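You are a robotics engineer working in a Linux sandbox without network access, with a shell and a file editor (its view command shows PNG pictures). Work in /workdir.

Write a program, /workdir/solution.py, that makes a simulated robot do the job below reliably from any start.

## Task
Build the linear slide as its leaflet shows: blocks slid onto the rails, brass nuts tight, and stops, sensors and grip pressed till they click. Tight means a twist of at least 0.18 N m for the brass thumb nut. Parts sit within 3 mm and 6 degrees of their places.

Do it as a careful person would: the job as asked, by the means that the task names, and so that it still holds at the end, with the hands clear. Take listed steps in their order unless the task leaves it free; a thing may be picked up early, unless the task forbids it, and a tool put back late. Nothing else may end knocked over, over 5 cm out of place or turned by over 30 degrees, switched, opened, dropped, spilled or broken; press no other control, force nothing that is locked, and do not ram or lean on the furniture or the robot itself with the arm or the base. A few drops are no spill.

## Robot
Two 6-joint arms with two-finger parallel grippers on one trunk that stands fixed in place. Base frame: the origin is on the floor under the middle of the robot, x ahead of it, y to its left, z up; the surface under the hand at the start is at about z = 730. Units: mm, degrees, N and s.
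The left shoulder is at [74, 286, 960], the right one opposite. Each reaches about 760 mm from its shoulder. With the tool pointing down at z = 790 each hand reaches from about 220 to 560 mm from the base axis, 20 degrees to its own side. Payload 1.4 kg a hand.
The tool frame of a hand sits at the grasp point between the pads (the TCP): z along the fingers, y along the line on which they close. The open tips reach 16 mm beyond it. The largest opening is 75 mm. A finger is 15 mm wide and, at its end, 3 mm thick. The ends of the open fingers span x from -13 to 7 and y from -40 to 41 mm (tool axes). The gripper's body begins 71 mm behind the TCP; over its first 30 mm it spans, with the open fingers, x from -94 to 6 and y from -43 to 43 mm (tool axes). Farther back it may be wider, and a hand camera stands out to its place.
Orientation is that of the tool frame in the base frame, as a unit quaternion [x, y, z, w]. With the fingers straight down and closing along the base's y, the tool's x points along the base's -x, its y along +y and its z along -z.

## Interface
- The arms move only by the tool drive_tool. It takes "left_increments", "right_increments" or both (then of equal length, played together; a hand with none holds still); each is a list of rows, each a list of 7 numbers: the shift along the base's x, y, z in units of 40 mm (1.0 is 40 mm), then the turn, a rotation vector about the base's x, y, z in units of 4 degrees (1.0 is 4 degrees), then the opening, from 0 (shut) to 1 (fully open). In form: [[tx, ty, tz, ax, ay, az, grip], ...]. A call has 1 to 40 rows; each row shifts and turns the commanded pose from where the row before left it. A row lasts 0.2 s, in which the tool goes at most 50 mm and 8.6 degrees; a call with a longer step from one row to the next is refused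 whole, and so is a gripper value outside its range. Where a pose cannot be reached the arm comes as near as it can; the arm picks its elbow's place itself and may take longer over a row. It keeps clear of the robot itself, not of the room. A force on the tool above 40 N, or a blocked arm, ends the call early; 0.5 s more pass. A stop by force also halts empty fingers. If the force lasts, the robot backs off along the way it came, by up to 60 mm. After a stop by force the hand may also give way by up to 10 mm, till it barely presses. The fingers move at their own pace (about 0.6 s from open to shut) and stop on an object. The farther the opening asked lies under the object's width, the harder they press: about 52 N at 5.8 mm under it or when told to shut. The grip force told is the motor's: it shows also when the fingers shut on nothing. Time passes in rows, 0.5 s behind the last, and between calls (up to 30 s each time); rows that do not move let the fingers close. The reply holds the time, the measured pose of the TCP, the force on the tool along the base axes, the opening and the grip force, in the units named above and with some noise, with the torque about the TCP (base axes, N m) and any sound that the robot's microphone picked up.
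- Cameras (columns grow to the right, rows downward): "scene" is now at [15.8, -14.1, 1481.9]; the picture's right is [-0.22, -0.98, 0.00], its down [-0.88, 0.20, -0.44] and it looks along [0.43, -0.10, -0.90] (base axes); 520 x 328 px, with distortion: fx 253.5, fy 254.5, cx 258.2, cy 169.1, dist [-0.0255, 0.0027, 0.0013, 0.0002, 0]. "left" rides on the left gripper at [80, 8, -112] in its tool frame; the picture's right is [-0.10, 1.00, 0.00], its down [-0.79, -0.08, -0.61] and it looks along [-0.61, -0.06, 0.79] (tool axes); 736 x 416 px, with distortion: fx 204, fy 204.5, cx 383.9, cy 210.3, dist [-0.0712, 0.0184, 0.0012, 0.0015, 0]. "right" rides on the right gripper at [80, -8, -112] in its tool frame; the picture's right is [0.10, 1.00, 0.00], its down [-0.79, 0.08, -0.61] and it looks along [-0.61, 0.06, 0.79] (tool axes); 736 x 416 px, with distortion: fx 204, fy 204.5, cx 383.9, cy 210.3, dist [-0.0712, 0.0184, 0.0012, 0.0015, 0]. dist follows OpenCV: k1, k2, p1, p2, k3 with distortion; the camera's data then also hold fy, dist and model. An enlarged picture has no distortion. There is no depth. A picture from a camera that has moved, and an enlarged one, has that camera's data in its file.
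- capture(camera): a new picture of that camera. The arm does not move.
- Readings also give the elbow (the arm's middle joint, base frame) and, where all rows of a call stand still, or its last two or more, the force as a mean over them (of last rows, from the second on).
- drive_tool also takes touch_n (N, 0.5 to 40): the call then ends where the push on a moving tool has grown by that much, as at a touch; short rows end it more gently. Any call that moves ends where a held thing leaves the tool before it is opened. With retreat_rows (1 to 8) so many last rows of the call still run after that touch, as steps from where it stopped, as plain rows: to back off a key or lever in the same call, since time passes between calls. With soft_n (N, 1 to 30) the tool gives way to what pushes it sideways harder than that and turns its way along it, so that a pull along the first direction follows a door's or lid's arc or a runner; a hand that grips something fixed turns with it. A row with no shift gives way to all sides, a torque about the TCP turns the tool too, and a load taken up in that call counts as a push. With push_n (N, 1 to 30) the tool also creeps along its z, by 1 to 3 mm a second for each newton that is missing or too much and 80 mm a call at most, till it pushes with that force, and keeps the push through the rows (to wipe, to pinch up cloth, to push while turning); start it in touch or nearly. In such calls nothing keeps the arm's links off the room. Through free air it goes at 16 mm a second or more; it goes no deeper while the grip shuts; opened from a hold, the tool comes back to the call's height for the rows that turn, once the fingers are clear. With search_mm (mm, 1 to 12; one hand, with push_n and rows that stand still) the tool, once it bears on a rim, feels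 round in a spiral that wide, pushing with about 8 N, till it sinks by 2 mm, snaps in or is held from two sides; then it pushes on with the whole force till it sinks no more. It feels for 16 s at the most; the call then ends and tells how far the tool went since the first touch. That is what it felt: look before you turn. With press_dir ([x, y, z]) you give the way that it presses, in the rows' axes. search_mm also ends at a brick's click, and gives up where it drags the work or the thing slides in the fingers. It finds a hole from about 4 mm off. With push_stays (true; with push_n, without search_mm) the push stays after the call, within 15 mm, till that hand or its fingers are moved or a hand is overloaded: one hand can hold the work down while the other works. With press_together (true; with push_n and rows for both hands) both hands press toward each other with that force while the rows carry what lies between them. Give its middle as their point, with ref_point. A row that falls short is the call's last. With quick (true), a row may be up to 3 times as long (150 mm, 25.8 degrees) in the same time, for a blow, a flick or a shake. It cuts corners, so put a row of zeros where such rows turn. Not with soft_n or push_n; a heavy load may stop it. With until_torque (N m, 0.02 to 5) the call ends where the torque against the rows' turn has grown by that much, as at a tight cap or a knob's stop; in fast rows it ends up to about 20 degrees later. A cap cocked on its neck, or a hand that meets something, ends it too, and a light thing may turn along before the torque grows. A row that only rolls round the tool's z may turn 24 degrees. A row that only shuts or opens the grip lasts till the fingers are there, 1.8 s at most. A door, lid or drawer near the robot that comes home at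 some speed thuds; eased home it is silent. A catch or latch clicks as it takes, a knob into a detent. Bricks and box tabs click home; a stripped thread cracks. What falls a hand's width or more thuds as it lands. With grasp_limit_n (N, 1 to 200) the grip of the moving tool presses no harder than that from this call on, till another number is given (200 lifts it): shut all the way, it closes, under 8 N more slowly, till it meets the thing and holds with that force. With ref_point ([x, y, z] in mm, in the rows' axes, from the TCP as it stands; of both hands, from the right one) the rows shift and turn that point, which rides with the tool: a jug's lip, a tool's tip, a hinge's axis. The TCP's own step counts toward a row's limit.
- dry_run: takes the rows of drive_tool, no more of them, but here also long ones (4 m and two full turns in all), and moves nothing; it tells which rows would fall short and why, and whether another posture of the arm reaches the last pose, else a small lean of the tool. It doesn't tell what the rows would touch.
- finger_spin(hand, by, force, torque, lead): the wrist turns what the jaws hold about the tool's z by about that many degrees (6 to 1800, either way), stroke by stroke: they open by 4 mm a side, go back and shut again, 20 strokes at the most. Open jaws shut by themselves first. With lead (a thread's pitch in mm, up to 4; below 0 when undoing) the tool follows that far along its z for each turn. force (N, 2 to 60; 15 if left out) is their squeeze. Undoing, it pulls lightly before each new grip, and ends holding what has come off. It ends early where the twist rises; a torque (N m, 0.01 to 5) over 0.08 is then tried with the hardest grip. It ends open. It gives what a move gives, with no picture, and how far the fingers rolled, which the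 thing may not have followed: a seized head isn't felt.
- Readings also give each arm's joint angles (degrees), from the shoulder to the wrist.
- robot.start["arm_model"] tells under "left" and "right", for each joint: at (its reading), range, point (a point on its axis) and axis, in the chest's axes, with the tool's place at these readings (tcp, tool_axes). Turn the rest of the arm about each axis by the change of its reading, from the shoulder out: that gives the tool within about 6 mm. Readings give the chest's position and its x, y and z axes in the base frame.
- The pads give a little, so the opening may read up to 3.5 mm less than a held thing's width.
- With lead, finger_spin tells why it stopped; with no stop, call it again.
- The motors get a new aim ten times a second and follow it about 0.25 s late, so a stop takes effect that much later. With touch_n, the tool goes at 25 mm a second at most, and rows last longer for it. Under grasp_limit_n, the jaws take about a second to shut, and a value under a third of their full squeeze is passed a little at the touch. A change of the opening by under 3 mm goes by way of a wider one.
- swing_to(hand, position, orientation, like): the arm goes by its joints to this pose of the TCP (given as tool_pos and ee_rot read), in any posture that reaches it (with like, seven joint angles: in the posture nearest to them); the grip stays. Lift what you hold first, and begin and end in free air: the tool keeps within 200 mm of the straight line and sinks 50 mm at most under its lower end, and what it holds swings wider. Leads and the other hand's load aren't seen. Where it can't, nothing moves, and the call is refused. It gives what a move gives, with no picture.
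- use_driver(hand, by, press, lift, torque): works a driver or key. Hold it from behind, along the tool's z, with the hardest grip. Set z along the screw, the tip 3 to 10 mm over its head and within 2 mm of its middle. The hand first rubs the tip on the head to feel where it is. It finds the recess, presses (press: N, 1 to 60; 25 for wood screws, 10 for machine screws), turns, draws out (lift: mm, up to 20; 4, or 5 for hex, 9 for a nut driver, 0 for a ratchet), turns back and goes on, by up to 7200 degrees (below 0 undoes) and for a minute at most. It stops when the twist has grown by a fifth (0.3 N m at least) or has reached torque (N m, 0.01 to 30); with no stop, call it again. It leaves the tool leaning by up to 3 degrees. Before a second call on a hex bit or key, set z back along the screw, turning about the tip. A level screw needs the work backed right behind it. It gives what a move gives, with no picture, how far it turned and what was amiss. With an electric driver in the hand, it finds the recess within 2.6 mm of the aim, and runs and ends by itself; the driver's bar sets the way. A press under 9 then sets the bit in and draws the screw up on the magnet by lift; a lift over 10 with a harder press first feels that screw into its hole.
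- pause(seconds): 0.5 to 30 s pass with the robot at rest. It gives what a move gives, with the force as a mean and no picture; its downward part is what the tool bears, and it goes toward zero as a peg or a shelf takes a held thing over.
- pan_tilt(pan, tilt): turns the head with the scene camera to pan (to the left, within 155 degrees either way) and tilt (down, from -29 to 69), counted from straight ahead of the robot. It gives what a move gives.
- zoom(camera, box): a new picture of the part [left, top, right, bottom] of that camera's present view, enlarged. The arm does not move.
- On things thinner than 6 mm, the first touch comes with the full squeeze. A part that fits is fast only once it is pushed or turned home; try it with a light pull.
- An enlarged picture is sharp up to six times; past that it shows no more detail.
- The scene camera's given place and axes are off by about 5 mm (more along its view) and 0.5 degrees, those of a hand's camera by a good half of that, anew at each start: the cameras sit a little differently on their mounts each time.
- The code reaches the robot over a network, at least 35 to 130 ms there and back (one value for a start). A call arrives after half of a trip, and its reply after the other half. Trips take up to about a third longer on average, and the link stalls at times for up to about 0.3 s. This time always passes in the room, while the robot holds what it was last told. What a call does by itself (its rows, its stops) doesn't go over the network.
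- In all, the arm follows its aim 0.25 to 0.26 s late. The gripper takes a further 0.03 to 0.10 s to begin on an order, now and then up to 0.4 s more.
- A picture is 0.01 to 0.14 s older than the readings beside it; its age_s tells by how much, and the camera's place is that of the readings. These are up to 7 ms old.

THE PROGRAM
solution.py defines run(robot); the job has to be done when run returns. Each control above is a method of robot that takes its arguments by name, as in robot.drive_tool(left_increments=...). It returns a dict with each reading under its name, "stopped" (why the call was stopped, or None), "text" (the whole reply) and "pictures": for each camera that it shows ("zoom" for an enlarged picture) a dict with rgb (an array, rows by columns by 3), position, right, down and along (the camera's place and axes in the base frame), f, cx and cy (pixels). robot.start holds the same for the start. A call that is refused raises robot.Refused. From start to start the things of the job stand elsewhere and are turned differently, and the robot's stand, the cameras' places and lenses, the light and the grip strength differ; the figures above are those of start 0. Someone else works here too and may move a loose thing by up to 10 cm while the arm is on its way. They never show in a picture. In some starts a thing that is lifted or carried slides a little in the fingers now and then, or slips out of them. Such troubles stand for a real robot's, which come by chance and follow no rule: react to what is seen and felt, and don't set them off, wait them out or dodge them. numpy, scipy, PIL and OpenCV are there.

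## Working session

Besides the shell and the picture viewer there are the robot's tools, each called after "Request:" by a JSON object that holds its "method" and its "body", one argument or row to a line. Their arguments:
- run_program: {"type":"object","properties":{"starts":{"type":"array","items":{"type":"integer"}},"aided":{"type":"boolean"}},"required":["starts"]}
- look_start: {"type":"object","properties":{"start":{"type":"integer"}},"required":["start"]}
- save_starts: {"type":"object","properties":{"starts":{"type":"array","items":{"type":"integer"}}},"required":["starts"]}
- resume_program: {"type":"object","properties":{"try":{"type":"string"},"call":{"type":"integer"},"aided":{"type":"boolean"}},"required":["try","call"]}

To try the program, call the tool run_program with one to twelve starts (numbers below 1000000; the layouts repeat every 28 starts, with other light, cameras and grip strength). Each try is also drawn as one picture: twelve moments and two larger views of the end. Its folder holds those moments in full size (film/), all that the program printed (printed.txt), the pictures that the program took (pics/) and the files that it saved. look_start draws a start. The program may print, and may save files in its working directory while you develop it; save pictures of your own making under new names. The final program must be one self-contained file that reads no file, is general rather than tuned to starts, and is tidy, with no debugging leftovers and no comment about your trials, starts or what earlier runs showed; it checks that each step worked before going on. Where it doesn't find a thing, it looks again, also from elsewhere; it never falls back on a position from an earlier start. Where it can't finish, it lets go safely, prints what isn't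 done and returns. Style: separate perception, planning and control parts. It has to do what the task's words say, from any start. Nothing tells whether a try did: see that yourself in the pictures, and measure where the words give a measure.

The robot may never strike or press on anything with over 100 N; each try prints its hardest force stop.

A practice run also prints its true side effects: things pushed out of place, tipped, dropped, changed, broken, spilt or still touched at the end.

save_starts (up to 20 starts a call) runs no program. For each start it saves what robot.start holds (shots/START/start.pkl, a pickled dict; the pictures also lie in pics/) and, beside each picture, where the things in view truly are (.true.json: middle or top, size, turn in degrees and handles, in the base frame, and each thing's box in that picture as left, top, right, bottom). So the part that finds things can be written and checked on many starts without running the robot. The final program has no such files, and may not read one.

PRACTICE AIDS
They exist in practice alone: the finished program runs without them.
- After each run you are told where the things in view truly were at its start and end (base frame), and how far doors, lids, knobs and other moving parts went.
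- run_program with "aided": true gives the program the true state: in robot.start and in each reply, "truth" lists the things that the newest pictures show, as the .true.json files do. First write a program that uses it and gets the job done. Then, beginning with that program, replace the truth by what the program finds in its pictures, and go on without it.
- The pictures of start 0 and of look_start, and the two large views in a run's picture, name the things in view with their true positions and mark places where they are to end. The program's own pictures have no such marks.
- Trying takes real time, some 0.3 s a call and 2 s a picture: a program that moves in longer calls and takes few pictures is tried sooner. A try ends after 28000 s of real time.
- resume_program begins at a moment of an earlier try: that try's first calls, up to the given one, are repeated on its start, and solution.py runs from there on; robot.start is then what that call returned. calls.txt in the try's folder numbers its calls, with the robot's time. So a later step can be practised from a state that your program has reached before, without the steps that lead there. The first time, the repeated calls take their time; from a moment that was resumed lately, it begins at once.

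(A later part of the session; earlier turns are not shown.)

```bash
cd /workdir && cat src/p7_plan.py
```

```text
# ---------------------------------------------------------------------------------------------------
# Planning
# ---------------------------------------------------------------------------------------------------

LEANS = np.arange(-180, 180, 5) * DEG
HEADINGS = np.arange(-180, 180, 15) * DEG
ROLLS = (0, -0.3, 0.3, -0.6, 0.6, -0.8, 0.8, -1, 1)
REGRASP_COST, RAKE_COST = 5.0, 9.5
# How far fingers that have opened over and under a part are drawn back before they rise.
DRAW_OUT = 22.0


def lack(value, liked, least):
    """0 for a value that is at least as large as liked, rising to 1 at the least one allowed, and endless below."""
    return np.where(value < least, np.inf, np.clip((liked - value) / (liked - least), 0, 1) ** 2)


@functools.lru_cache(None)
def grasps_of(kind):
    """A kind's holds from all their sides, and for each the tool's poses in the part's frame at all leans."""
    sides = [(hold, heading * DEG) for hold in kind.holds
             for heading in (range(0, 180, 15) if hold.axis is None else
                             range(90 * (hold.axis == "x"), 360 if kind.folds else 180, 180))]
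    tools = [[pose(hold.centre, tool_rotation(heading, lean, 90 * DEG * (hold.axis == "z"))) @ pose(-PINCH)
              for lean in LEANS] for hold, heading in sides]
    return [hold for hold, _ in sides], np.array(tools)


def alike(kind, at):
    """The poses in which a part looks as it does in the given one."""
    if kind.folds:
        spins = np.arange(kind.folds) * 2 * math.pi / kind.folds
    elif abs(at[2, 2]) > 0.97:
        spins = HEADINGS
    else:
        spins = math.atan2(at[2, 1], at[2, 0]) + np.array([0, math.pi])
    return np.array([at @ pose(R=rot_z(spin)) for spin in spins])


def stroke_costs(costs, axis):
    """From the costs at all headings, those of clockwise strokes from there over 1, 2, 3 ... steps."""
    worst = np.maximum.accumulate([np.roll(costs, steps, axis) for steps in range(15)])
    return np.array([worst[steps] + 24 / steps - 2 for steps in range(1, 15)])


class Station:
    """A pose at which a part is taken or left, with the cost of each grasp there by arm, side and lean."""

    def __init__(self, planner, kind, at, role, *gone):
        self.role, self.poses = role, alike(kind, at)
        holds, self.grasps = grasps_of(kind)
        things = [*planner.world.things(*gone), Thing(kind, at)]
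        things[-1].fitted = True
        costs = np.full((len(planner.arms), len(holds), len(self.poses), len(LEANS)), np.inf)
        for side, hold in enumerate(holds):
            tools = self.poses[:, None] @ self.grasps[side]
            steep, rolled = -tools[..., 2, 2], np.abs(tools[..., 2, 1])
            usable = (steep > 0.35) & (rolled > 0.7) if role == "edge" else (steep > 0.42) & (rolled < 0.3)
            usable &= role != "site" or not hold.rough
            opening = hold.width + (4 if role == "site" else 8)
            for a, arm in enumerate(planner.arms):
                costs[a, side][usable] = planner.cost(arm, tools[usable], opening, things) + hold.cost / 2
        if role == "site" and kind is NUT:
            costs = stroke_costs(costs, 2).min(0)
        self.choice, self.taking = costs.argmin(2), costs.min(2)
        self.tips = np.arange(-4, 5) if role == "ground" and kind.size < 65 else np.zeros(1, int)
        tipped = np.array([np.roll(self.taking, -tip, -1) + 0.15 * tip ** 2 for tip in self.tips])
        self.tip, self.leaving = self.tips[tipped.argmin(0)], tipped.min(0)

    def left_at(self, index):
        """The pose in which a grasp leaves the part; on the ground it may be tipped a little."""
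        a, side, lean = index
        level = (lean + self.tip[index]) % len(LEANS)
        return self.poses[self.choice[a, side, level]] @ self.grasps[side, level] @ inv(self.grasps[side, lean])


class Leg:
    """One carry of a part: to its site, to a hole of the holder, to the ground, or onto one of its edges."""

    def __init__(self, planner, part, start, end, onward):
        costs = start.taking + end.leaving + onward
        index = np.unravel_index(costs.argmin(), costs.shape)
        self.part, self.arm, self.cost, self.role = part, planner.arms[index[0]], costs[index], end.role
        self.hold, self.grasp = grasps_of(part.kind)[0][index[1]], start.grasps[index[1:]]
        self.start, self.end, self.taking = start.poses[start.choice[index]], end.left_at(index), start.taking[index]


class Push:
    """A push of a part by a shift: the arm, and its pose and opening with the fingertips behind the part."""

    def __init__(self, part, shift, opening, arm, tool):
        self.part, self.shift, self.opening, self.arm, self.tool = part, shift, opening, arm, tool


class Planner:
    def __init__(self, world, arms):
        self.world, self.arms = world, arms
        self.mishaps = []

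    def avoid(self, arm):
        """Makes plans shy of the pose in which an arm has just had trouble."""
        self.mishaps.append((arm, arm.pose))

    def effort(self, arm, tools):
        """How awkward poses are for an arm."""
        offsets, cost = arm.calibration.state[Calibration.OFFSET], 0
        for rise in (40, 0):
            q, spare = arm.kinematics.inverse(arm.calibration.unplaced(raised(tools, rise)))
            room = arm.kinematics.room(q - offsets) / DEG
            cost = np.maximum(cost, 4 * lack(spare, 35, 3) + 4 * lack(room, 20, 4))
        for at in (at for who, at in self.mishaps if who is arm):
            off = np.sum((tools - at)[:, :2, 3] ** 2, 1) / 50 ** 2 + np.sum((tools - at)[:, :3, :3] ** 2, (1, 2)) / 0.25
            cost = cost + 3 * np.exp(-off)
        lever = tools[:, :2, :3] @ (PINCH - (-44, 0, -166))
        return cost + np.sum(lever ** 2, -1) / 90 ** 2 + (q[:, 4] / 1.3) ** 2 + (q[:, 5] / 3) ** 2

    def cost(self, arm, tools, opening, things):
        """How awkward and how cramped poses of a gripper are; endless where they cannot be had."""
        cost, balls = self.effort(arm, tools), gripper_balls(round(opening))
        cost += 2 * lack((apply_all(tools, balls[:, :3])[..., 2] - balls[:, 3]).min(1) - MAT_Z, 4, 1)
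        for thing in things:
            near = np.flatnonzero(np.isfinite(cost))
            near = near[thing.gaps(tools[near], COARSE_BALLS) < opening / 2]
            if len(near):
                firm = thing.fitted or thing.kind in (BED, HOLDER)
                cost[near] += 3 * lack(thing.gaps(tools[near], balls), *((4, 0.3) if firm else (12, 1.5)))
        near = np.flatnonzero(np.isfinite(cost) & (TRUNK.gaps(tools, COARSE_BALLS) < opening / 2 + 40))
        if len(near):
            gaps = [arm.trunk_gaps(raised(tools[near], rise), opening) for rise in (0, 8)]
            cost[near] += 7 * lack(np.minimum(*gaps), 28, 6) + 3 * lack(TRUNK.gaps(tools[near], SIGHT_BALLS), 20, 3)
        return cost

    def opening(self, arm, tool, width, part):
        """The opening that leaves most room both to a part of this width and to what is around it."""
        def room(gap):
            balls = gripper_balls(round(width + 2 * gap))
            return gap / 50 + min(gap, max(arm.trunk_gaps(tool[None], width + 2 * gap)[0] - 16, 4 - gap / 25),
                                  *(thing.gaps(tool[None], balls)[0] for thing in things))

        low = apply(tool, TIP)[2] - 1
        things = [thing for thing in self.world.things(part) if thing.top > low and thing.kind is not BED]
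        return min(width + 2 * max((2, 3, 4, 6, 9), key=room), FULL_OPENING)

    def free_spots(self, kind):
        """Places on the mat with room around them, spread out, and those that both arms reach well first."""
        world, spots = self.world, []
        grid = np.array([(x, y, MAT_Z + 8) for x in range(260, 600, 20) for y in range(-400, 401, 20)], float)
        room = np.min([thing.distance(grid) for thing in world.things()] + [[world.on_mat(p) + 15 for p in grid]], 0)
        room -= 70 if kind is TABLE else min(kind.size / 2, 25)
        far = np.hypot(grid[:, 0] - 300, grid[:, 1] * 0.7) / 8 - np.minimum(room, 50)
        for i in np.argsort(far):
            if room[i] > 15 and all(norm(grid[i] - spot) > 110 for spot in spots):
                spots.append(grid[i])
        return spots[:5]

    def stopovers(self, kind):
        """Stations at which a part can be left in order to take it anew."""
        world, stations = self.world, []
        rests = kind.rests[:3]
        if kind is STOP:
            rests = rests[1:]
            for x in HOLDER_HOLES if world.holder is not None else ():
                at = world.holder.pose @ pose((x, 0, HOLDER_TOP - PIN_LENGTH))
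                if all(part.distance(apply(at, kind.middle)) > 20 for part in world.loose()):
                    stations.append(Station(self, kind, at, "holder"))
        if kind is not STOP and all(tilt_of(part.pose) < 0.5 for part in world.loose(kind)):
            rests = rests[:1]
        for spot, rest in itertools.product(self.free_spots(kind), rests):
            for yaw in kind.yaws(rest, 30):
                at = flat_pose(spot[0], spot[1], MAT_Z, yaw) @ rest
                if all(thing.gaps(at[None], kind.balls)[0] > 10 for thing in world.things()):
                    stations.append(Station(self, kind, at, "ground"))
        return stations

    def rightings(self, rail):
        """Stations from which a rail that has rolled over falls a quarter turn back, with the costs of getting away.

        The rail is set across the bed's rim, so that the finger under it has room to open.
        """
        bed, others, roll = self.world.bed, self.world.things(rail), 66 * DEG
        edge = raised(RAIL.resting(rot_x(round(tilt_of(rail.pose) / (90 * DEG)) * 90 * DEG - roll)), 1)
        rim = [(x, y) for x in np.linspace(-143, 143, 13) for y in np.linspace(-63, 63, 7)
               if abs(x) > 140 or abs(y) > 60]
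        places = np.array([bed.pose @ flat_pose(*spot, BED_TOP, yaw) for spot in rim for yaw in HEADINGS])
        for thing in others:
            places = places[thing.gaps(raised(places @ edge, 6), RAIL.balls) > 6]
        grasps = [pose((a * 40, 0, 12), tool_rotation(heading, 5 * DEG, -roll * math.cos(heading))) @ pose(-PINCH)
                  for heading in (0, math.pi) for a in SIGNS]
        costs = [self.cost(arm, places @ grasp, 22, others) for arm in self.arms for grasp in grasps]
        return {Station(self, RAIL, place @ edge, "edge", rail):
                Station(self, RAIL, shifted(place @ edge, place[:3, 1] * DRAW_OUT), "edge", rail).leaving / 4
                for place in places[np.unique(np.argsort(costs)[:, :3])]}

    def next_leg(self, parts, site=None):
        """The first carry of the cheapest way to bring one of the parts to a pose, or else aside; or None."""
        kind = parts[0].kind
        starts = [(part, Station(self, kind, part.pose, "start", part)) for part in parts]
        if site is None:
            ends = dict.fromkeys(self.stopovers(kind), 0.0)
        else:
            ends = {Station(self, kind, site, "site", parts[0] if len(parts) == 1 else None): 0.0}
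        for part in parts:
            if kind is RAIL and tilt_of(part.pose) > 50 * DEG:
                ends.update(self.rightings(part))

        def cheapest():
            legs = (Leg(self, part, start, end, onward) for part, start in starts for end, onward in ends.items())
            return min((leg for leg in legs if np.isfinite(leg.cost)), key=lambda leg: leg.cost, default=None)

        direct = cheapest()
        if site is None or (direct is not None and direct.cost < REGRASP_COST + 2):
            return direct
        stopovers = self.stopovers(kind)
        for _ in range(3):
            onward = np.min([end.leaving + cost for end, cost in ends.items()], 0)
            ends.update({station: (station.taking + onward).min() + REGRASP_COST for station in stopovers})
        return cheapest()

    def resting_place(self, arm):
        """A pose on the free mat in which an arm can leave what it holds, or else the one that it was taken from."""
        part, others = arm.held, self.world.things(arm.held)
        poses = np.array([flat_pose(spot[0], spot[1], 0, heading) @ pose(R=part.pose[:3, :3])
                          for spot in self.free_spots(part.kind) for heading in HEADINGS] + [arm.taken_from])
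        poses[:, 2, 3] += MAT_Z - apply_all(poses, part.shape.corners)[..., 2].min(1)
        cost = self.cost(arm, poses @ inv(arm.in_hand), arm.width + 8, others)
        cost += lack(np.min([thing.gaps(poses, part.kind.balls) for thing in others], 0), 20, 2)
        return poses[cost.argmin() if np.isfinite(cost.min()) else -1]

    def best_pose(self, tools, opening, things, extra=0.0, limit=np.inf):
        """The cheapest arm and pose, or None. An extra cost may be given for each arm and pose."""
        costs = np.array([self.cost(arm, tools, opening, things) for arm in self.arms]) + extra
        a, i = np.unravel_index(costs.argmin(), costs.shape)
        return (self.arms[a], tools[i]) if costs[a, i] < limit else None

    def pusher(self, part, shift, opening, depths):
        """The best push with the fingertips at one of the depths below the part's top, or None."""
        way, body = unit(shift), Thing(part.kind, part.pose)
        body.fitted = True
        along, others = math.atan2(way[1], way[0]), self.world.things(part)
        yielding = set(self.in_the_way(part, shift)) & set(self.world.loose())
        staying = [thing for thing in others if thing not in yielding]
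        spots = [(back, depth) for back in (6, 9, 13, 18, 24) for depth in depths]
        ways = [(0, (0,), 6), (0, ROLLS, np.inf)]
        if part.kind in (RAIL, BAR):
            ways += [(math.copysign(share * part.kind.size, part.pose[0, 0]), ROLLS, np.inf) for share in (0.25, 0.42)]
        for aside, rolls, limit in ways:
            rear = np.r_[part.middle[:2], part.shoulder] + part.pose[:3, 0] * aside
            while body.distance(rear - 2 * UP) < 0:
                rear = rear - way / 2
            tips = np.array([pose(rear - way * back - UP * depth) for back, depth in spots])
            turns = np.array(list(itertools.product(HEADINGS, LEANS[29:49:2], rolls)))
            grasps = np.array([pose(R=tool_rotation(along + heading, lean, roll)) for heading, lean, roll in turns])
            tools = (tips[:, None] @ grasps @ pose(-TIP)).reshape(-1, 4, 4)
            askew = (np.abs(np.sin(turns[:, 0])) + np.abs(turns[:, 2])) * opening / 8 + 4 * np.abs(turns[:, 2])
            extra = (np.dot(spots, (1, -3))[:, None] / 8 + askew + np.abs(np.sin(2 * turns[:, 0])) / 2).ravel()
            ends = np.array([self.cost(arm, shifted(tools, shift), opening, staying) for arm in self.arms])
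            steep = 3 * lack(-tools[:, 2, 2], 0.72, 0.6)
            best = self.best_pose(tools, opening, [*others, body], ends + extra + steep, limit)
            if best:
                return Push(part, shift, opening, *best)
        return None

    def in_the_way(self, part, shift):
        """The things that a part meets when it is pushed by a shift."""
        poses = np.array([shifted(raised(part.pose, 2), shift * share) for share in np.linspace(0, 1, 12)])
        gaps = {thing: thing.gaps(poses, part.kind.balls) for thing in self.world.things(part)}
        return [thing for thing, gap in gaps.items() if gap.min() < np.clip(gap[0], -4, 4) - 2]

    def rake(self, part):
        """A push that brings a part that is hard to take, or to make out, to a better place, or None."""
        world, kind, options = self.world, part.kind, []
        headings, lengths = (HEADINGS[::6], (35, 55, 100, 150)) if kind.size > 100 else (HEADINGS[::2], (30, 55))
        for heading, length in itertools.product(headings, lengths):
            shift = rot_z(yaw_of(part.pose) + heading)[:, 0] * length
            met = self.in_the_way(part, shift)
            roomy = world.on_mat(part.middle + shift) > 0 and shift[0] > min(230 - part.middle[0], -3)
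            if roomy and all(thing in world.loose() for thing in met):
                taking = Station(self, kind, shifted(part.pose, shift + 2 * UP), "start", part, *met).taking.min()
                options.append((taking + length / 60 + sum(8 if thing.kind is STOP else 4 for thing in met), shift))
        limit = np.inf if world.doubts(part) > 1 else Station(self, kind, part.pose, "start", part).taking.min() - 2
        shifts = (shift for cost, shift in sorted(options, key=lambda option: option[0]) if cost < limit)
        return next(filter(None, (self.pusher(part, shift, 9, (4, 7, 10)) for shift in shifts)), None)

    def way_out(self, part):
        """The shift along the ground after which a part can be lifted without taking a neighbour with it."""
        def room(shift):
            way = [shift / 2, *(shift + UP * height for height in range(0, 44, 4))]
            poses = np.array([shifted(part.pose, by) for by in way])
            gaps = [thing.gaps(poses, part.kind.balls).min() for thing in self.world.things(part)]
            return min(4, *gaps) - norm(shift) / 8

        return max([np.zeros(3), *circle(14, 0, count=8)], key=room)

    def toucher(self, point, without, opening=0, headings=HEADINGS, leans=LEANS[30:48]):
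        """An arm and a pose that bring the fingertips to a point."""
        tools = np.array([pose(point, tool_rotation(heading, lean)) @ pose(-TIP)
                          for heading in headings for lean in leans])
        return self.best_pose(tools, opening, self.world.things(without))

    def wrench(self, table):
        """An arm and a pose in which each of the open fingers stands between the two nuts of one rail."""
        headings = yaw_of(self.world.bed.pose) + np.array([0, math.pi])
        return self.toucher(apply(table.pose, (0, 0, TABLE_TOP + 6)), None, FULL_OPENING, headings, LEANS[38:44])

    def stroke(self, nut, arm=None):
        """An arm, a pose and an angle for turning a nut clockwise; from where it stands if an arm is given."""
        hold, options = NUT.holds[0], []
        centre, things = apply(nut.pose, hold.centre), self.world.things(nut)
        tools = [pose(centre, tool_rotation(0, lean)) @ pose(-PINCH) for lean in LEANS[37:48]]
        for turner, tool in itertools.product(self.arms, tools) if arm is None else [(arm, arm.pose)]:
            around = np.array([turned(tool, UP * spin, centre) for spin in HEADINGS + math.pi])
            costs = self.cost(turner, around, hold.width + 8, things)
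            costs = stroke_costs(costs, 0) if arm is None else stroke_costs(np.r_[0, costs[1:]], 0)[:, :1]
            steps, first = np.unravel_index(costs.argmin(), costs.shape)
            options.append((costs.min(), turner, around[first], (steps + 1) * 15 * DEG))
        cost, *best = min(options, key=lambda option: option[0])
        return best if np.isfinite(cost) else None

    def route(self, arm, goal, opening):
        """A joint path that goes up, over everything and down to a goal."""
        world, calibration = self.world, arm.calibration
        opening = max(opening, arm.width)
        balls = gripper_balls(round(opening))
        tottery = world.loose(STOP) if arm.held is not None else []
        if arm.held is not None:
            load = arm.held.kind.balls
            balls = np.vstack([balls, np.c_[apply(arm.in_hand, load[:, :3]), load[:, 3]]])

        def lifted(T, height):
            lowest = (apply(T, balls[:, :3])[:, 2] - balls[:, 3]).min()
            return arm.skirting(raised(T, max(MAT_Z + height - lowest, 0)))

        best = (np.inf, None)
        for height, bow in itertools.product((30, 45, 60, 80, 100, 130, 180), (0, 70, -60, 140)):
            cost = height / 40 + abs(bow) / 40
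            if cost >= best[0]:
                continue
            first, last = (calibration.joints(lifted(T, height)) for T in (arm.pose, goal))
            shares = np.linspace(0, 1, int(np.abs((last - first) / (1, 1, 1, 2, 2, 3)).max() / (2 * DEG)) + 3)
            tools = [calibration.pose(first + share * (last - first)) for share in shares]
            inward = [unit((arm.kinematics.base - T[:3, 3]) * (1, 1, 0)) * bow for T in tools]
            tools = np.array([lifted(shifted(T, by * math.sin(share * math.pi)), height)
                              for T, by, share in zip(tools, inward, shares)])
            gaps = [thing.gaps(tools, balls).min() - 22 * (thing in tottery)
                    for thing in (TRUNK, *world.things(arm.held))]
            gaps.append(arm.trunk_gaps(tools, opening).min() + 4)
            gaps.append(3 * arm.kinematics.room(calibration.rough_joints(tools)).min() / DEG + 9)
            cost += np.sum(np.clip(18 - np.array(gaps), 0, None) ** 2) / 30
            if cost < best[0]:
                best = (cost, tools)
        tools = best[1]
        note("route", "%.1f" % best[0], "z %.0f" % tools[:, 2, 3].max(), level=int(best[0] < 6))  # dev
        return arm.line(tools[0]) + [calibration.joints(T) for T in tools[1:]] + arm.line(goal, tools[-1])
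```

```bash
cd /workdir && cat src/p8_skills.py
```

```text
# ---------------------------------------------------------------------------------------------------
# Control: handling parts
# ---------------------------------------------------------------------------------------------------

NUT_OPENING = 36.0


def skew_of(offs):
    """The turn about the upright that squares a carriage whose blocks stand so far off their places."""
    return np.mean(offs[1] - offs[0]) / (2 * RAIL_Y)


class Hands:
    """The skills of the two arms. One arm works at a time while the other is parked."""

    def __init__(self, robot, world, eyes, ears):
        self.world, self.eyes, self.ears = world, eyes, ears
        self.arms = [Arm(robot, hand, ears) for hand in HANDS]
        self.planner, self.working = Planner(world, self.arms), self.arms[0]

    def park(self, arm):
        goal = pose((200, arm.side * 550, 1000), tool_rotation(arm.side * 30 * DEG))
        if apart(arm.pose, goal) > 60:
            arm.follow(self.planner.route(arm, goal, arm.width), pace=45, free=False)

    def travel(self, arm, goal, opening=None):
        if arm is not self.working:
            self.park(self.working)
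            self.working = arm
            arm.aim_anew()
        if opening is not None and arm.trunk_gaps(goal[None], arm.width)[0] < 40:
            arm.set_fingers(opening)
        arm.follow(self.planner.route(arm, goal, opening or 0), pace=28 if arm.held else 42, opening=opening)
        arm.aim_anew()

    def lift_off(self, arm, part):
        arm.glide(raised(arm.pose, max(part.top + 12 - apply(arm.pose, TIP)[2], 12)), free=False)

    def pick(self, leg):
        arm, part = leg.arm, leg.part
        part.pose = leg.start
        opening = self.planner.opening(arm, part.pose @ leg.grasp, leg.hold.width, part)
        rise = part.top - apply(part.pose @ leg.grasp, TIP)[2] + 6
        self.travel(arm, raised(part.pose @ leg.grasp, rise + 24), opening)
        for height, across, level in ((rise, 1.8, 4), (0, 1.0, 1.5)):
            blind = height == 0 and self.eyes.screened(arm, part)
            if not (blind or self.eyes.spot(arm, part)) or apart(part.pose, leg.start) > 12:
                raise Lost(part, "is not where it was seen")
            arm.settle(raised(part.pose @ leg.grasp, height), across, level)
        if not self.eyes.screened(arm, part) and self.eyes.spot(arm, part):
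            arm.settle(part.pose @ leg.grasp, 1.0, 1.8)
        arm.set_fingers(0)
        note(" closed", arm.width, leg.hold.width)  # dev
        if not max(leg.hold.width - (20 if leg.hold.rough else 5), 1.5) < arm.width < leg.hold.width + 2.5:
            arm.set_fingers(opening)
            self.lift_off(arm, part)
            raise Lost(part, "was not caught between the fingers")
        planned = inv(leg.grasp)
        offset = twist_between(pose(PINCH), inv(arm.pose) @ part.pose @ leg.grasp @ pose(PINCH))
        arm.held, arm.in_hand = part, motion_about(PINCH, offset * (1, 0, 1, 0, 1, 0)) @ planned
        arm.taken_from = part.pose
        self.world.misses.clear()
        if part.kind is BLOCK and any(part.distance(apply(rail.pose, rail.shape.corners)).min() < 0
                                      for rail in self.world.fitted(RAIL)):
            x = self.world.along(part)
            arm.glide(shifted(arm.pose, self.world.bed.pose[:3, 0] * (math.copysign(ENTRY_X + 6, x) - x)), free=False)
        elif self.world.ground(part.middle) == MAT_Z and self.planner.way_out(part).any():
            note("WAYOUT", self.planner.way_out(part))  # dev
            arm.glide(shifted(arm.pose, self.planner.way_out(part) + UP), pace=6.0, free=False)
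        arm.glide(raised(arm.pose, 28), free=False)

    def let_go(self, arm):
        part, arm.held = arm.held, None
        arm.set_fingers(self.planner.opening(arm, arm.pose, arm.width + 1, part))
        if abs(arm.pose[2, 1]) > 0.6:
            arm.glide(shifted(arm.pose, -DRAW_OUT * unit(arm.pose[:3, 2] * (1, 1, 0))), pace=6.0, free=False)
        self.lift_off(arm, part)

    def offer(self, arm, mouth, bearings, fine=True):
        """Holds the part just over the pose that mouth() gives, so that it will sink right onto it."""
        part = arm.held

        def over(height):
            way = arm.sinking_way(arm.in_hand[:3, 3])
            return shifted(mouth(), way * height / way[2]) @ inv(arm.in_hand)

        def look():
            view = self.eyes.look(arm, mouth()[:3, 3], 90 + part.kind.size * 0.6)
            if not (bearings(arm, view) & self.eyes.see_held(arm, view)):
                view = self.eyes.look(arm)
                bearings(arm, view)
                self.eyes.see_held(arm, view)

        high = raised(mouth() @ inv(arm.in_hand), 20)
        if apart(arm.pose, high) < 25 and norm(twist_between(arm.pose, high)[3:]) < 20 * DEG:
            arm.glide(high, free=False)
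        else:
            self.travel(arm, high)
        look()
        arm.glide(over(6))
        if not fine:
            return
        look()
        reach, looked = part.kind.size * 0.3 * bool(part.kind.folds), 0
        for attempt in range(18):
            at = arm.in_hand[:3, 3]
            way, miss = arm.sinking_way(at), twist_between(part.pose, mouth())
            height, across = -miss[2], norm(miss[:3] - way * miss[2] / way[2])
            note(" offer", miss[:3], miss[3:] / DEG, "across %.2f" % across)  # dev
            if across > 6 or norm(miss[3:5]) * max(part.kind.size, 80) > 4.5:
                arm.glide(over(8), free=False)
            elif not 1.5 < height < 9:
                arm.trim(arm.shoulder_step(height - 4.5))
            elif across + abs(miss[5]) * reach > 0.45 + reach / 200 + attempt / 25:
                arm.trim(arm.wrist_step(miss, at, way, reach > 0))
            elif attempt > looked + 2:
                looked = attempt + 1
                look()
            else:
                break

    def set_down(self, arm, at, fine=False):
        """Puts the held part down on the level ground under a pose."""
        part = arm.held
        at = raised(at, self.world.ground(at[:3, 3]) - apply(at, part.shape.corners)[:, 2].min())
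        self.offer(arm, lambda: at, self.eyes.see_slide, fine)
        arm.dip(part.pose[2, 3] - at[2, 3] + 2)
        note(" down", twist_between(at, part.pose)[:3])  # dev
        self.let_go(arm)
        part.pose = settled(part, self.world)

    def insert(self, arm, seat, depth, bearings):
        """Lowers the held part by depth onto its pins or into its hole; seat() gives the pose in which it ends."""
        part, allowance = arm.held, np.zeros(3)

        def left():
            return part.pose[2, 3] - seat()[2, 3]

        def look():
            view = self.eyes.look(arm, part.pose[:3, 3], 90 + part.kind.size * 0.6)
            bearings(arm, view)
            self.eyes.see_held(arm, view)
            return twist_between(seat(), part.pose)

        for _ in range(5):
            self.offer(arm, lambda: shifted(seat(), depth * UP + allowance), bearings)
            self.ears.await_click()
            arm.dip(left() - depth + 5)
            if left() > depth - 1.5:
                arm.dip(8)
            if left() > depth - 1.5:
                # The part stands on the rim, which tells its distance along the line of sight.
                landing, sight = look()[:3], (part.pose - arm.pose @ arm.mount)[:3, 3]
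                landing -= sight * np.clip(landing[2] - depth, 0, 0.7) / sight[2]
                allowance[:2] = np.clip(allowance[:2] - 0.6 * np.clip(landing[:2], -2, 2), -1.5, 1.5)
                note(" landed", landing, allowance)  # dev
            for aside in ((0, 0), (0, 0), (-1.6, 0), (0, 1.3), (0, -1.3), (1.6, 0)):
                if left() < depth - 1.5:
                    break
                note(" rub", twist_between(raised(seat(), depth), part.pose)[:3] @ rot_z(heading_of(arm.pose)), aside)  # dev
                miss = twist_between(part.pose, shifted(seat(), rot_z(heading_of(arm.pose))[:, :2] @ aside))
                arm.trim(arm.wrist_step(miss, arm.in_hand[:3, 3], UP, bool(part.kind.folds)), loaded=True)
            if 0 < left() < depth - 1.5:
                arm.glide(raised(arm.pose, -left() - 1), pace=6.0, free=False)
            if part.kind is NUT:
                self.turn(arm, part, arm.pose, 0, required(self.planner.stroke(part, arm), "start the nut")[2], 3)
            for wiggle in (0, 2):
                note(" sunk", twist_between(seat(), part.pose)[:3], wiggle)  # dev
                if self.ears.clicked or not 2 < left() < depth - 1.5:
                    break
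                arm.press(6, wiggle * DEG)
            miss = look()
            note(" in", miss[:3], miss[3:] / DEG)  # dev
            sunk = -4 < miss[2] < max(depth - 5, depth / 2)
            if self.ears.clicked or (sunk and norm(miss[:2]) < 4.5 and tilt_of(part.pose) < 0.15):
                return
            arm.glide(raised(arm.pose, depth - miss[2] + 10), free=False)
        raise Lost(part, "does not go in")

    def stop_over(self, leg):
        """Leaves the held part where a leg ends that does not lead to its site."""
        if leg.role != "holder":
            self.set_down(leg.arm, leg.end)
            return
        holder = self.world.holder
        hole = inv(holder.pose) @ leg.end
        self.insert(leg.arm, lambda: holder.pose @ hole, PIN_LENGTH, self.eyes.see_holder)
        self.let_go(leg.arm)
        leg.part.pose = holder.pose @ hole

    def click(self, arm):
        """Presses harder and harder until a click is heard."""
        for force in (10, 15, 20):
            if not self.ears.clicked:
                arm.press(force)
                note(" pressed", force, self.ears.clicked, apply(arm.pose, PINCH))  # dev

    def press_home(self, part, height):
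        """Presses with the shut fingertips on a part that stands too high; tells whether it clicked."""
        top = np.r_[part.middle[:2], part.top + height]
        arm, tool = required(self.planner.toucher(top + 3 * UP, part), f"press on the {part.kind.name}")
        self.travel(arm, raised(tool, 18), 0)
        self.eyes.see_slide(arm, self.eyes.look(arm, top, 140))
        arm.settle(tool, 1.5, 2.5)
        self.ears.await_click()
        arm.dip(apply(arm.pose, TIP)[2] - top[2] + 1)
        self.click(arm)
        self.lift_off(arm, part)
        return self.ears.clicked

    def push(self, push, see, fine=False):
        """Pushes a part along with the fingertips; see(arm) looks where it is."""
        arm, part, tip = push.arm, push.part, apply(push.tool, TIP)
        behind, goal, way = inv(part.pose) @ push.tool, part.middle + push.shift, unit(push.shift)
        self.travel(arm, raised(push.tool, part.top + 15 - tip[2]), push.opening)
        for height, across, level in ((part.shoulder + 5 - tip[2], 2, 4), (0, 1.5, 1.5)):
            if not (see(arm) or part.fitted):
                raise Lost(part, "is not where it was seen")
            arm.settle(raised(part.pose @ behind, height), across, level)

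        def gap():
            """How far the fingers are from the part along the way; below 0 if they would be in it."""
            steps = np.arange(-100, 40, 0.5)
            level = raised(arm.pose, (part.pose @ behind - arm.pose)[2] @ (*TIP, 1))
            touch = part.gaps(np.array([shifted(level, way * step) for step in steps]), gripper_balls(round(arm.width)))
            return steps[np.argmax(touch < max(touch.min(), 0) + 0.01)]

        arm.shove(part.pose @ behind, way * (max(gap(), 0) + (goal - part.middle) @ way))
        part.pose = shifted(part.pose, -way * min(gap(), 0))
        note(" pushed", goal - part.middle, "tip z", apply(arm.pose, TIP)[2] - part.pose[2, 3])  # dev
        for _ in range(12 if fine else 0):
            by = (goal - part.middle) @ way if see(arm) else 0
            if not 0.5 < by < 20:
                break
            by, before = by * 0.85, apply(arm.pose, TIP)
            arm.trim(arm.wrist_step(np.r_[way * by, 0, 0, 0], TIP, UP, False), loaded=True)
            part.pose = shifted(part.pose, way * max((apply(arm.pose, TIP) - before) @ way, 0))
        arm.glide(shifted(arm.pose, 6 * UP - 6 * way), free=False)
        self.lift_off(arm, part)
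        if not (see(arm) or part.fitted):
            raise Lost(part, "did not go where it was pushed")

    def hover(self, point):
        """Brings the tips of an open hand to a point, to look from there; gives the arm."""
        arm, tool = required(self.planner.toucher(point, None, FULL_OPENING), "get a view from above")
        self.travel(arm, tool, FULL_OPENING)
        return arm

    def inspect_blocks(self):
        """Sees where all the blocks stand, from where the hand hides none of them."""
        middle = self.world.bed.middle
        arm = self.hover(middle + 120 * UP)
        for span in (220, 170):
            self.eyes.see_runners(arm, self.eyes.look(arm, middle + 30 * UP, span))
        note(" blocks", [round(self.world.along(b), 1) for b in self.world.fitted(BLOCK)])  # dev

    def reach_carriage(self, arm, tool, opening):
        """Brings a hand down to a pose on the carriage; gives that pose as it turns out to be."""
        table = self.world.fitted(TABLE)[0]
        offset = shifted(tool, -table.middle)
        self.travel(arm, raised(tool, 35), opening)
        for height, across, level in ((18, 2, 4), (0, 1.0, 2)):
            self.eyes.nuts_off(arm)
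            arm.settle(shifted(offset, table.middle + height * UP), across, level)
        return shifted(offset, table.middle)

    def square_carriage(self):
        """Twists a skew table, with the open fingers as a wrench, until the blocks on both rails stand abreast."""
        skew, angle = skew_of(self.eyes.nuts_off(self.working)), 0.0
        if abs(skew) < 1.2 * DEG:
            return
        table = self.world.fitted(TABLE)[0]
        arm, tool = required(self.planner.wrench(table), "square the carriage")
        note("wrench", arm.hand, -math.asin(tool[2, 0]) / DEG, heading_of(tool) / DEG)  # dev
        tool = self.reach_carriage(arm, tool, FULL_OPENING)
        for _ in range(30):
            angle = math.copysign(max(angle * np.sign(skew), 7 * DEG) + DEG, skew)
            arm.glide(turned(tool, UP * angle, apply(tool, TIP)), pace=4.0, free=False)
            skew = skew_of(self.eyes.nuts_off(arm))
            note(" skew", angle / DEG, skew / DEG, twist_between(tool @ pose(TIP), arm.pose @ pose(TIP)) * (1, 1, 1, 57, 57, 57))  # dev
            clamped = abs(twist_between(tool, arm.pose)[5] - angle) > 5 * DEG
            if abs(skew) < 0.5 * DEG or abs(angle) > 20 * DEG or clamped:
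                break
        arm.glide(tool, free=False)
        self.lift_off(arm, table)

    def walk_carriage(self):
        """Takes the carriage by its post and rocks it to the middle. Pushed straight, it would stick and then dart."""
        world, eyes = self.world, self.eyes
        handle, along = world.with_rider(world.fitted(TABLE)[0])[-1], world.bed.pose[:3, 0]
        hold = handle.kind.holds[0]
        arm, tool = required(self.planner.toucher(apply(handle.pose, hold.centre), handle, hold.width + 8),
                             "take the carriage")
        self.reach_carriage(arm, tool, hold.width + 10)
        arm.set_fingers(0)
        offs = eyes.nuts_off(arm)
        force = 1.5
        for _ in range(50):
            left, worst = -(offs.max() + offs.min()) / 2, np.abs(offs).max()
            arm.rock(along * math.copysign(force, left), skew_of(offs))
            offs = eyes.nuts_off(arm)
            before, left = left, -(offs.max() + offs.min()) / 2
            note(" jog", force, before - left, left, 0)  # dev
            if (abs(left) < 0.4 and not 1 < np.abs(offs).max() < worst - 0.1) or force > 7:
                break
            slow = abs(before) - abs(left) < min(abs(left) / 2, 0.6 if force < 3.2 else 0.25)
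            force = 1.0 if before * left < 0.2 else force + 0.5 * slow
        arm.set_fingers(hold.width + 10)
        self.lift_off(arm, handle)

    def centre_carriage(self, allowed):
        for limit in (allowed, 2.5, 2.8, 3.2):
            if np.abs(self.eyes.nuts_off(self.working)).max() < limit:
                return
            self.walk_carriage()
        raise Trouble("could not bring the carriage to the middle")

    def turn(self, arm, nut, tool, start, end, force=0.0):
        """Swings the tool round a nut between two clockwise angles from a pose, while it presses down."""
        arc = [turned(tool, -UP * angle, nut.middle) for angle in np.linspace(start, end, 25)[1:]]
        arm.follow([arm.calibration.joints(T) for T in arc], 18, free=False, force=-UP * force)

    def reach_for(self, nut):
        """Brings a hand over a nut; gives the arm, its grasp at the start of a stroke, and the stroke's angle."""
        arm, tool, sweep = required(self.planner.stroke(nut), "turn the nut")
        note("strokes", arm.hand, -math.asin(tool[2, 0]) / DEG, heading_of(tool) / DEG, sweep / DEG)  # dev
        self.travel(arm, raised(tool, 22), NUT_OPENING)
        return arm, inv(nut.pose) @ tool, sweep

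    def run_down(self, nut):
        """Turns a nut down to the table with a light grip."""
        arm, grasp, sweep = self.reach_for(nut)
        left = self.eyes.turn_left(arm, nut)
        while left > 45 * DEG:
            count = math.ceil(left / sweep)
            angle = left / count
            for _ in range(min(max(count - 2, 2), 5, count)):
                arm.settle(nut.pose @ grasp, 2.5, 2.5)
                arm.set_fingers(0, grasp_limit_n=15)
                self.turn(arm, nut, nut.pose @ grasp, 0, angle, 0.5)
                nut.pose = raised(nut.pose, -PITCH * angle / (2 * math.pi))
                arm.set_fingers(NUT_OPENING, grasp_limit_n=200)
                self.turn(arm, nut, nut.pose @ grasp, angle, 0)
            before, left = left, self.eyes.turn_left(arm, nut)
            if left > before - angle / 2:
                break
        self.lift_off(arm, nut)
        required(left < 2 * math.pi, "run the nut down")

    def tighten(self, nut):
        """Turns a nut on in small steps with a firm grip until it is tight."""
        arm, grasp, sweep = self.reach_for(nut)
        most = 0.0
        for _ in range(math.ceil(500 * DEG / sweep)):
            self.eyes.turn_left(arm, nut)
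            arm.settle(nut.pose @ grasp, 1.2, 1.8)
            arm.set_fingers(0, grasp_limit_n=200)
            angle, twist = 0.0, most
            while angle < sweep - 6 * DEG and most < TWIST_AIM and (most < TWIST_LEAST or twist > most - 0.04):
                step = (12 if twist < 0.14 else 5) * DEG
                self.turn(arm, nut, nut.pose @ grasp, angle, angle + step)
                angle, twist = angle + step, arm.twist() * (arm.width > 22)
                most = max(most, twist)
                note(" turned %.0f twist %.2f" % (angle / DEG, twist), arm.width, apply(arm.pose, PINCH) - nut.pose[:3, 3], arm.robot.last[arm.hand + "_grip_force"])  # dev
            arm.set_fingers(NUT_OPENING)
            if most > TWIST_LEAST:
                break
            self.turn(arm, nut, nut.pose @ grasp, angle, 0)
        self.lift_off(arm, nut)
        required(most > TWIST_LEAST, "tighten the nut")
        nut.pose = raised(nut.pose, self.world.ground(nut.middle) - nut.pose[2, 3])

    def slacken(self, nut):
        """Undoes a nut by one stroke."""
        arm, grasp, sweep = self.reach_for(nut)
        angle = min(sweep, 100 * DEG)
        self.turn(arm, nut, raised(nut.pose @ grasp, 22), 0, angle)
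        self.eyes.turn_left(arm, nut)
        arm.settle(turned(nut.pose @ grasp, -UP * angle, nut.middle), 1.2, 1.8)
        arm.set_fingers(0, grasp_limit_n=200)
        self.turn(arm, nut, nut.pose @ grasp, angle, 0)
        nut.pose = raised(nut.pose, PITCH * angle / (2 * math.pi))
        arm.set_fingers(NUT_OPENING)
        self.lift_off(arm, nut)

    def stand_clear(self):
        """After a trouble: lifts the hands from the work, and puts down what they hold."""
        for arm in self.arms:
            if arm.held is None and arm.opening < arm.width - 1.5:
                arm.set_fingers(arm.width + 7, grasp_limit_n=200)
            if apply(arm.pose, TIP)[2] < MAT_Z + 110:
                ahead = 30 if arm.trunk_gaps(arm.pose[None], arm.width)[0] < 20 else 0
                with contextlib.suppress(Stopped):
                    arm.glide(shifted(arm.pose, (ahead, 0, 40)), pace=20, free=False)
            if arm.held is not None:
                self.set_down(arm, self.planner.resting_place(arm))
```

```bash
cd /workdir && cat src/p9_job.py
```

```text
# ---------------------------------------------------------------------------------------------------
# The job
# ---------------------------------------------------------------------------------------------------

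CLICKING = (STOP, GRIP, BLUE, YELLOW)


class Site:
    """The place of a part in the bed's frame, and how far the part is lowered onto what holds it there."""

    def __init__(self, kind, x, y, z, depth):
        self.kind, self.place, self.depth = kind, np.array([x, y, z]), depth
        self.empty()

    def empty(self):
        self.part, self.filled, self.clicked, self.tight = None, False, False, False

    def pose(self, world):
        """The place as it is now: those on the carriage move with what they sit on."""
        at = world.bed.pose @ pose(self.place)
        under = world.fitted({TABLE: BLOCK, NUT: BLOCK, GRIP: TABLE}.get(self.kind, BED))
        if self.kind is NUT:
            under = [min(under, key=lambda block: apart(block.pose, at))]
        if under:
            at[:2, 3] = np.mean([part.middle[:2] for part in under], 0)
        return at

    def in_line(self, world, block, reach):
        """Whether a block stands, within a reach of the bed's middle, so that it can be pushed to this site."""
        at = inv(world.bed.pose) @ block.pose
        yaw, outward = wrap(yaw_of(at), math.pi), math.copysign(1, self.place[0])
        x, aside = at[0, 3] * outward, abs(at[1, 3] - outward * 28 * yaw - self.place[1])
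        return -10 < x < reach and aside < (4.5 if x < NOSE_X else 2.2) and max(abs(yaw), tilt_of(at)) < 6 * DEG


class Step:
    def __init__(self, name, *sites):
        self.name, self.sites, self.kind, self.done = name, sites, sites[0].kind, False

    def give_up(self, part):
        for site in self.sites:
            if site.part is part:
                site.empty()
                self.done = False


def leaflet():
    """The steps of the leaflet in their order."""
    table, stop = BED_TOP + RIDE + BLOCK_HEIGHT, BED_TOP + RAIL_HEIGHT - PIN_LENGTH
    return [Step("rails", *(Site(RAIL, 0, b * RAIL_Y, BED_TOP, 11) for b in SIGNS)),
            Step("blocks", *(Site(BLOCK, a * BLOCK_X, b * RAIL_Y, BED_TOP + RIDE, 0) for a, b in CORNERS)),
            Step("stops", *(Site(STOP, a * STOP_X, b * RAIL_Y, stop, PIN_LENGTH) for a, b in CORNERS)),
            Step("table", Site(TABLE, 0, 0, table, 20)),
            Step("nuts", *(Site(NUT, a * BLOCK_X, b * RAIL_Y, table + 13.6, 6.4) for a, b in CORNERS)),
            Step("grip", Site(GRIP, 0, 0, table + 23.5, 12.5)),
            Step("sensors", Site(BLUE, -50, 73, BED_TOP, 8), Site(YELLOW, 50, 73, BED_TOP, 8)),
            Step("scale bar", Site(BAR, 0, -73, BED_TOP, 11))]


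class Job:
    def __init__(self, robot):
        self.robot, self.world, self.ears = robot, World(), Ears()
        self.eyes = Eyes(robot, self.world, self.ears)
        self.hands = Hands(robot, self.world, self.eyes, self.ears)
        self.steps = leaflet()
        self.sites = [site for step in self.steps for site in step.sites]

    def take_stock(self):
        """Finds the bed and the parts, and lets each hand take its bearings."""
        world, eyes, hands = self.world, self.eyes, self.hands
        for arm in hands.arms:
            hands.park(arm)
        unsure = [arm for arm in hands.arms if not eyes.find_fingers(arm)]
        for pan, tilt in ((0, 58), (0, 48), (20, 58), (-20, 58)):
            if world.bed is None:
                eyes.survey(pan, tilt)
        required(world.bed, "find the bed")
        for arm in hands.arms:
            for x, y, z, lean in ((280, 230, 900, -15), (330, 150, 920, 0), (380, 200, 880, 15)):
                hands.travel(arm, pose((x, y * arm.side, z), tool_rotation(0, lean * DEG)))
                if arm in unsure and eyes.find_fingers(arm):
                    unsure.remove(arm)
                if eyes.orient(arm):
                    break
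            else:
                raise Trouble(f"the {arm.hand} hand's camera does not find the work")
            eyes.search(arm, eyes.look(arm))
        return True

    def look_around(self):
        for arm in self.hands.arms:
            self.hands.park(arm)
        self.eyes.survey()

    def look_for(self, kind):
        """Looks for missing parts of a kind from the head, and then from both hands along the mat."""
        world, hands = self.world, self.hands
        self.look_around()
        for (x, y, lean), arm in itertools.product(((280, 230, -15), (280, 40, -15), (420, 330, 20), (400, 60, 10)),
                                                   hands.arms):
            if world.missing(kind):
                hands.travel(arm, pose((x, y * arm.side, 890), tool_rotation(0, lean * DEG)), FULL_OPENING)
                self.eyes.search(arm, self.eyes.look(arm))
        if not world.loose(kind):
            world.misses.clear()

    def look_again(self, part):
        """Forgets a part that is not where it should be, and looks for it."""
        arm = self.hands.working
        self.world.parts.remove(part)
        self.eyes.search(arm, self.eyes.look(arm, np.r_[part.middle[:2], MAT_Z + 10], 260))
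        if self.world.missing(part.kind):
            self.look_for(part.kind)

    def examine(self, parts):
        """Takes a close look at those of the parts that were only poorly made out."""
        for part in parts:
            if part.score < 0.85 and TRUNK.distance(part.middle + 80 * UP) > 60:
                if not self.eyes.spot(self.hands.hover(part.middle + 60 * UP), part):
                    raise Lost(part, "is not where it was seen")

    def bring(self, site):
        """Carries a part to its site, or on a leg of its way there."""
        world, hands, eyes = self.world, self.hands, self.eyes
        if not world.loose(site.kind):
            self.look_for(site.kind)
        parts = required(world.loose(site.kind), f"find a {site.kind.name}")
        parts = [part for part in parts if world.bed.covers(part.middle)] or parts
        goal = site.pose(world)
        if site.kind is BLOCK:
            site.part = next((part for part in parts if site.in_line(world, part, NOSE_X)), None)
            if site.part is not None:
                return
            goal = world.bed.pose @ pose((math.copysign(ENTRY_X, site.place[0]), site.place[1], BED_TOP))
        leg = hands.planner.next_leg(parts, goal)
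        if (leg is None or leg.taking > RAKE_COST) and self.free_up(parts):
            return
        if leg is None:
            self.examine(parts)
            if self.make_room(goal[:3, 3]):
                return
            self.look_for(site.kind)
            raise Trouble(f"found no way to bring the {site.kind.name} to its place")
        if world.doubts(leg.part) > 1 and self.free_up([leg.part]):
            return
        arm, part, turn = leg.arm, leg.part, inv(goal) @ leg.end
        note("LEG", brief(part), arm.hand, leg.role, "cost %.1f" % leg.cost, "hold", leg.hold.centre, leg.hold.axis, "head %.0f %.0f lean %.0f %.0f" % (*[heading_of(T @ leg.grasp) / DEG for T in (leg.start, leg.end)], *[-math.asin((T @ leg.grasp)[2, 0]) / DEG for T in (leg.start, leg.end)]), leg.end[:3, 3])  # dev
        hands.pick(leg)
        if leg.role != "site":
            hands.stop_over(leg)
            return
        if site.kind is BLOCK:
            hands.set_down(arm, leg.end, fine=True)
        else:
            bearings = eyes.see_runners if site.kind in (TABLE, NUT) else eyes.see_slide
            hands.insert(arm, lambda: site.pose(world) @ turn, site.depth, bearings)
            if site.kind in CLICKING:
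                hands.click(arm)
            hands.let_go(arm)
            part.pose, site.clicked = site.pose(world), site.kind in CLICKING and self.ears.clicked
        site.part = part

    def make_room(self, place, *but):
        """Puts aside the loose part that is closest to a place; tells whether there was one that it could move."""
        near = [part for part in self.world.loose() if part not in but and part.distance(place) < 50]
        self.examine(near)
        for part in sorted(near, key=lambda part: part.distance(place)):
            leg = self.hands.planner.next_leg([part])
            note("LEG aside", brief(part), leg and (leg.arm.hand, leg.role, leg.cost, leg.end[:3, 3]))  # dev
            if leg is not None:
                self.hands.pick(leg)
                self.hands.stop_over(leg)
                return True
        return self.free_up(near)

    def free_up(self, parts):
        """Rakes one of the parts, all of which are hard to take where they lie; tells whether it could."""
        world, hands = self.world, self.hands
        for part in sorted(parts, key=lambda part: -part.middle[0]):
            push = hands.planner.rake(part)
            note("RAKE", brief(part), push and push.shift)  # dev
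            if push is not None:
                before, world.stale = part.pose, bool(hands.planner.in_the_way(part, push.shift))
                hands.push(push, lambda arm: self.eyes.spot(arm, part) or world.doubts(part) > 1)
                return required(apart(part.pose, before) > 6, f"rake the {part.kind.name} free")
        return False

    def slide_on(self, site):
        """Pushes a block along its rail, from the rail's end, to its place."""
        world, eyes, block = self.world, self.eyes, site.part

        def see(arm):
            view = eyes.look(arm, block.middle, 150)
            eyes.see_runners(arm, view)
            ride = np.interp(abs(world.along(block)), (NOSE_X - 35, NOSE_X + 3), (RIDE, 0))
            block.pose = raised(block.pose, MAT_Z + BED_TOP + ride - block.pose[2, 3])
            seen = eyes.measure(arm, view, block, slack((6, 2, 0.2), (0.5, 1, 4), world.bed.pose))
            block.pose = block.pose if seen is None else seen
            note(" block", (inv(world.bed.pose) @ block.pose)[:3, 3], wrap(yaw_of(inv(world.bed.pose) @ block.pose), math.pi) / DEG)  # dev
            return seen is not None and site.in_line(world, block, ENTRY_X + 15)

        for _ in range(5):
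            x = world.along(block)
            entering = abs(x) > ENTRY_X - 28
            goal = math.copysign(ENTRY_X - 44, x) if entering else site.place[0]
            if abs(goal - x) > 0.6:
                shift = world.bed.pose[:3, 0] * (goal - x)
                push = self.hands.planner.pusher(block, shift, 0, [11 if entering else 5.5])
                if push is None:
                    required(self.make_room(block.middle - 50 * unit(shift), block), "push the block")
                    continue
                self.hands.push(push, see, fine=not entering)
            if abs(site.place[0] - world.along(block)) < 15:
                block.pose = world.bed.pose @ pose((world.along(block), *site.place[1:]))
                return
            if abs(world.along(block)) > NOSE_X:
                break
        raise Lost(block, "does not run onto its rail")

    def check_seat(self, site):
        """Looks whether a part is down in its place, and presses it home if it is not or has not clicked."""
        part = site.part
        for presses_left in (2, 1, 0):
            height = self.eyes.height_of(self.hands.working, part)
            if height is None and site.clicked:
                return
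            if height is None:
                raise Lost(part, "is not in its place")
            if height < (2.5 if site.clicked else 1.5 if site.kind not in CLICKING else -9 if presses_left else 0.6):
                return
            if presses_left:
                site.clicked = self.hands.press_home(part, height)
        raise Lost(part, "does not go home")

    def fasten(self, site):
        """Does what a part needs once it has been brought to its site, and checks that it sits there."""
        part = site.part
        if part.kind is BLOCK:
            self.slide_on(site)
        elif part.kind is NUT:
            part.fitted = True
            self.hands.run_down(part)
        else:
            self.check_seat(site)
        site.filled = part.fitted = True

    def fit(self, site):
        if site.part is None:
            dump("state", self)  # dev
            note("SITE", site.kind.name, site.place)  # dev
            self.bring(site)
        if site.part is not None:
            self.fasten(site)

    def line_up(self):
        """Pushes on those blocks that stand short of their places, or were pushed back by their neighbours."""
        sites = [site for site in self.sites if site.kind is BLOCK]
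        self.hands.inspect_blocks()
        for attempt in range(8):
            site = max(sites, key=lambda site: abs(self.world.along(site.part)))
            if abs(self.world.along(site.part)) < BLOCK_X + 0.8 + attempt / 15:
                break
            self.slide_on(site)

    def tighten(self, sites):
        """Tightens the nuts with the carriage square. If it is clamped askew, they are slackened for another go."""
        hands = self.hands
        for goes_left in (2, 1, 0):
            if not any(site.tight for site in sites):
                hands.square_carriage()
            for site in sites:
                if not site.tight:
                    hands.tighten(site.part)
                    site.tight = True
            if not goes_left or abs(skew_of(self.eyes.nuts_off(hands.working))) < 1.8 * DEG:
                break
            for site in sites:
                site.tight = False
                hands.slacken(site.part)
        hands.centre_carriage(1.6)

    def secure(self):
        """Presses the parts that have clicked home again, if one of them was heard to pop loose."""
        sites = [site for site in self.sites if site.clicked]
        for site in reversed(sites):
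            if self.ears.clicks < len(sites):
                self.hands.press_home(site.part, 0)
                if self.eyes.height_of(self.hands.working, site.part) is None:
                    raise Lost(site.part, "has come off")
        self.ears.clicks = len(sites)

    def advance(self, step):
        """Does the next thing that a step of the leaflet needs; tells whether the step is done."""
        sites = sorted(step.sites, key=lambda site: -apply(self.world.bed.pose, site.place) @ (1, 0.01, 0))
        empty = [site for site in sites if not site.filled]
        if empty:
            if step.kind is TABLE and empty[0].part is None:
                self.line_up()
            self.fit(empty[0])
            return False
        dump("state", self)  # dev
        if step.kind is BLOCK:
            self.line_up()
        elif step.kind is NUT:
            self.tighten(sites)
        elif step.kind in (GRIP, BAR):
            self.hands.centre_carriage(2.5)
        self.secure()
        step.done = True
        return True

    def persist(self, action, patience):
        """Repeats an action until it tells that it is done, and picks up again after so many troubles."""
        lost, troubles, upset = [], 0, False
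        self.hands.planner.mishaps.clear()
        for _ in range(4 * patience):
            try:
                if upset:
                    self.hands.stand_clear()
                    upset = False
                while lost:
                    self.look_again(lost.pop())
                if self.world.stale:
                    self.look_around()
                if action():
                    return
            except Trouble as trouble:
                note("TROUBLE", trouble)  # dev
                troubles, upset = troubles + 1, True
                self.world.stale |= isinstance(trouble, Stopped)
                if troubles > patience:
                    raise
                if troubles > 1 or not isinstance(trouble, Lost):
                    self.hands.planner.avoid(self.hands.working)
                if isinstance(trouble, Lost) and trouble.part not in lost:
                    lost.append(trouble.part)
                    for step in self.steps:
                        step.give_up(trouble.part)
        raise Trouble("made no headway")

    def build(self):
        if self.world.bed is None:  # dev
            pass  # dev
        else: self.take_stock = lambda: self.__dict__.pop("take_stock")  # dev
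        self.persist(self.take_stock, 3)
        # The second round makes up for parts that have come off again.
        for step in self.steps * 2:
            if not step.done:
                self.persist(functools.partial(self.advance, step), 12 + 2 * len(step.sites))

    def withdraw(self):
        self.hands.stand_clear()
        for arm in self.hands.arms:
            self.hands.park(arm)

    def run(self):
        for action in (self.build, self.withdraw):
            try:
                action()
            except (Trouble, self.robot.Refused) as trouble:
                print("Stopped:", trouble)
        undone = [step.name for step in self.steps if not step.done]
        print("Not done: " + ", ".join(undone) if undone else "The slide is built.")


def run(robot):
    Job(robot).run()
```

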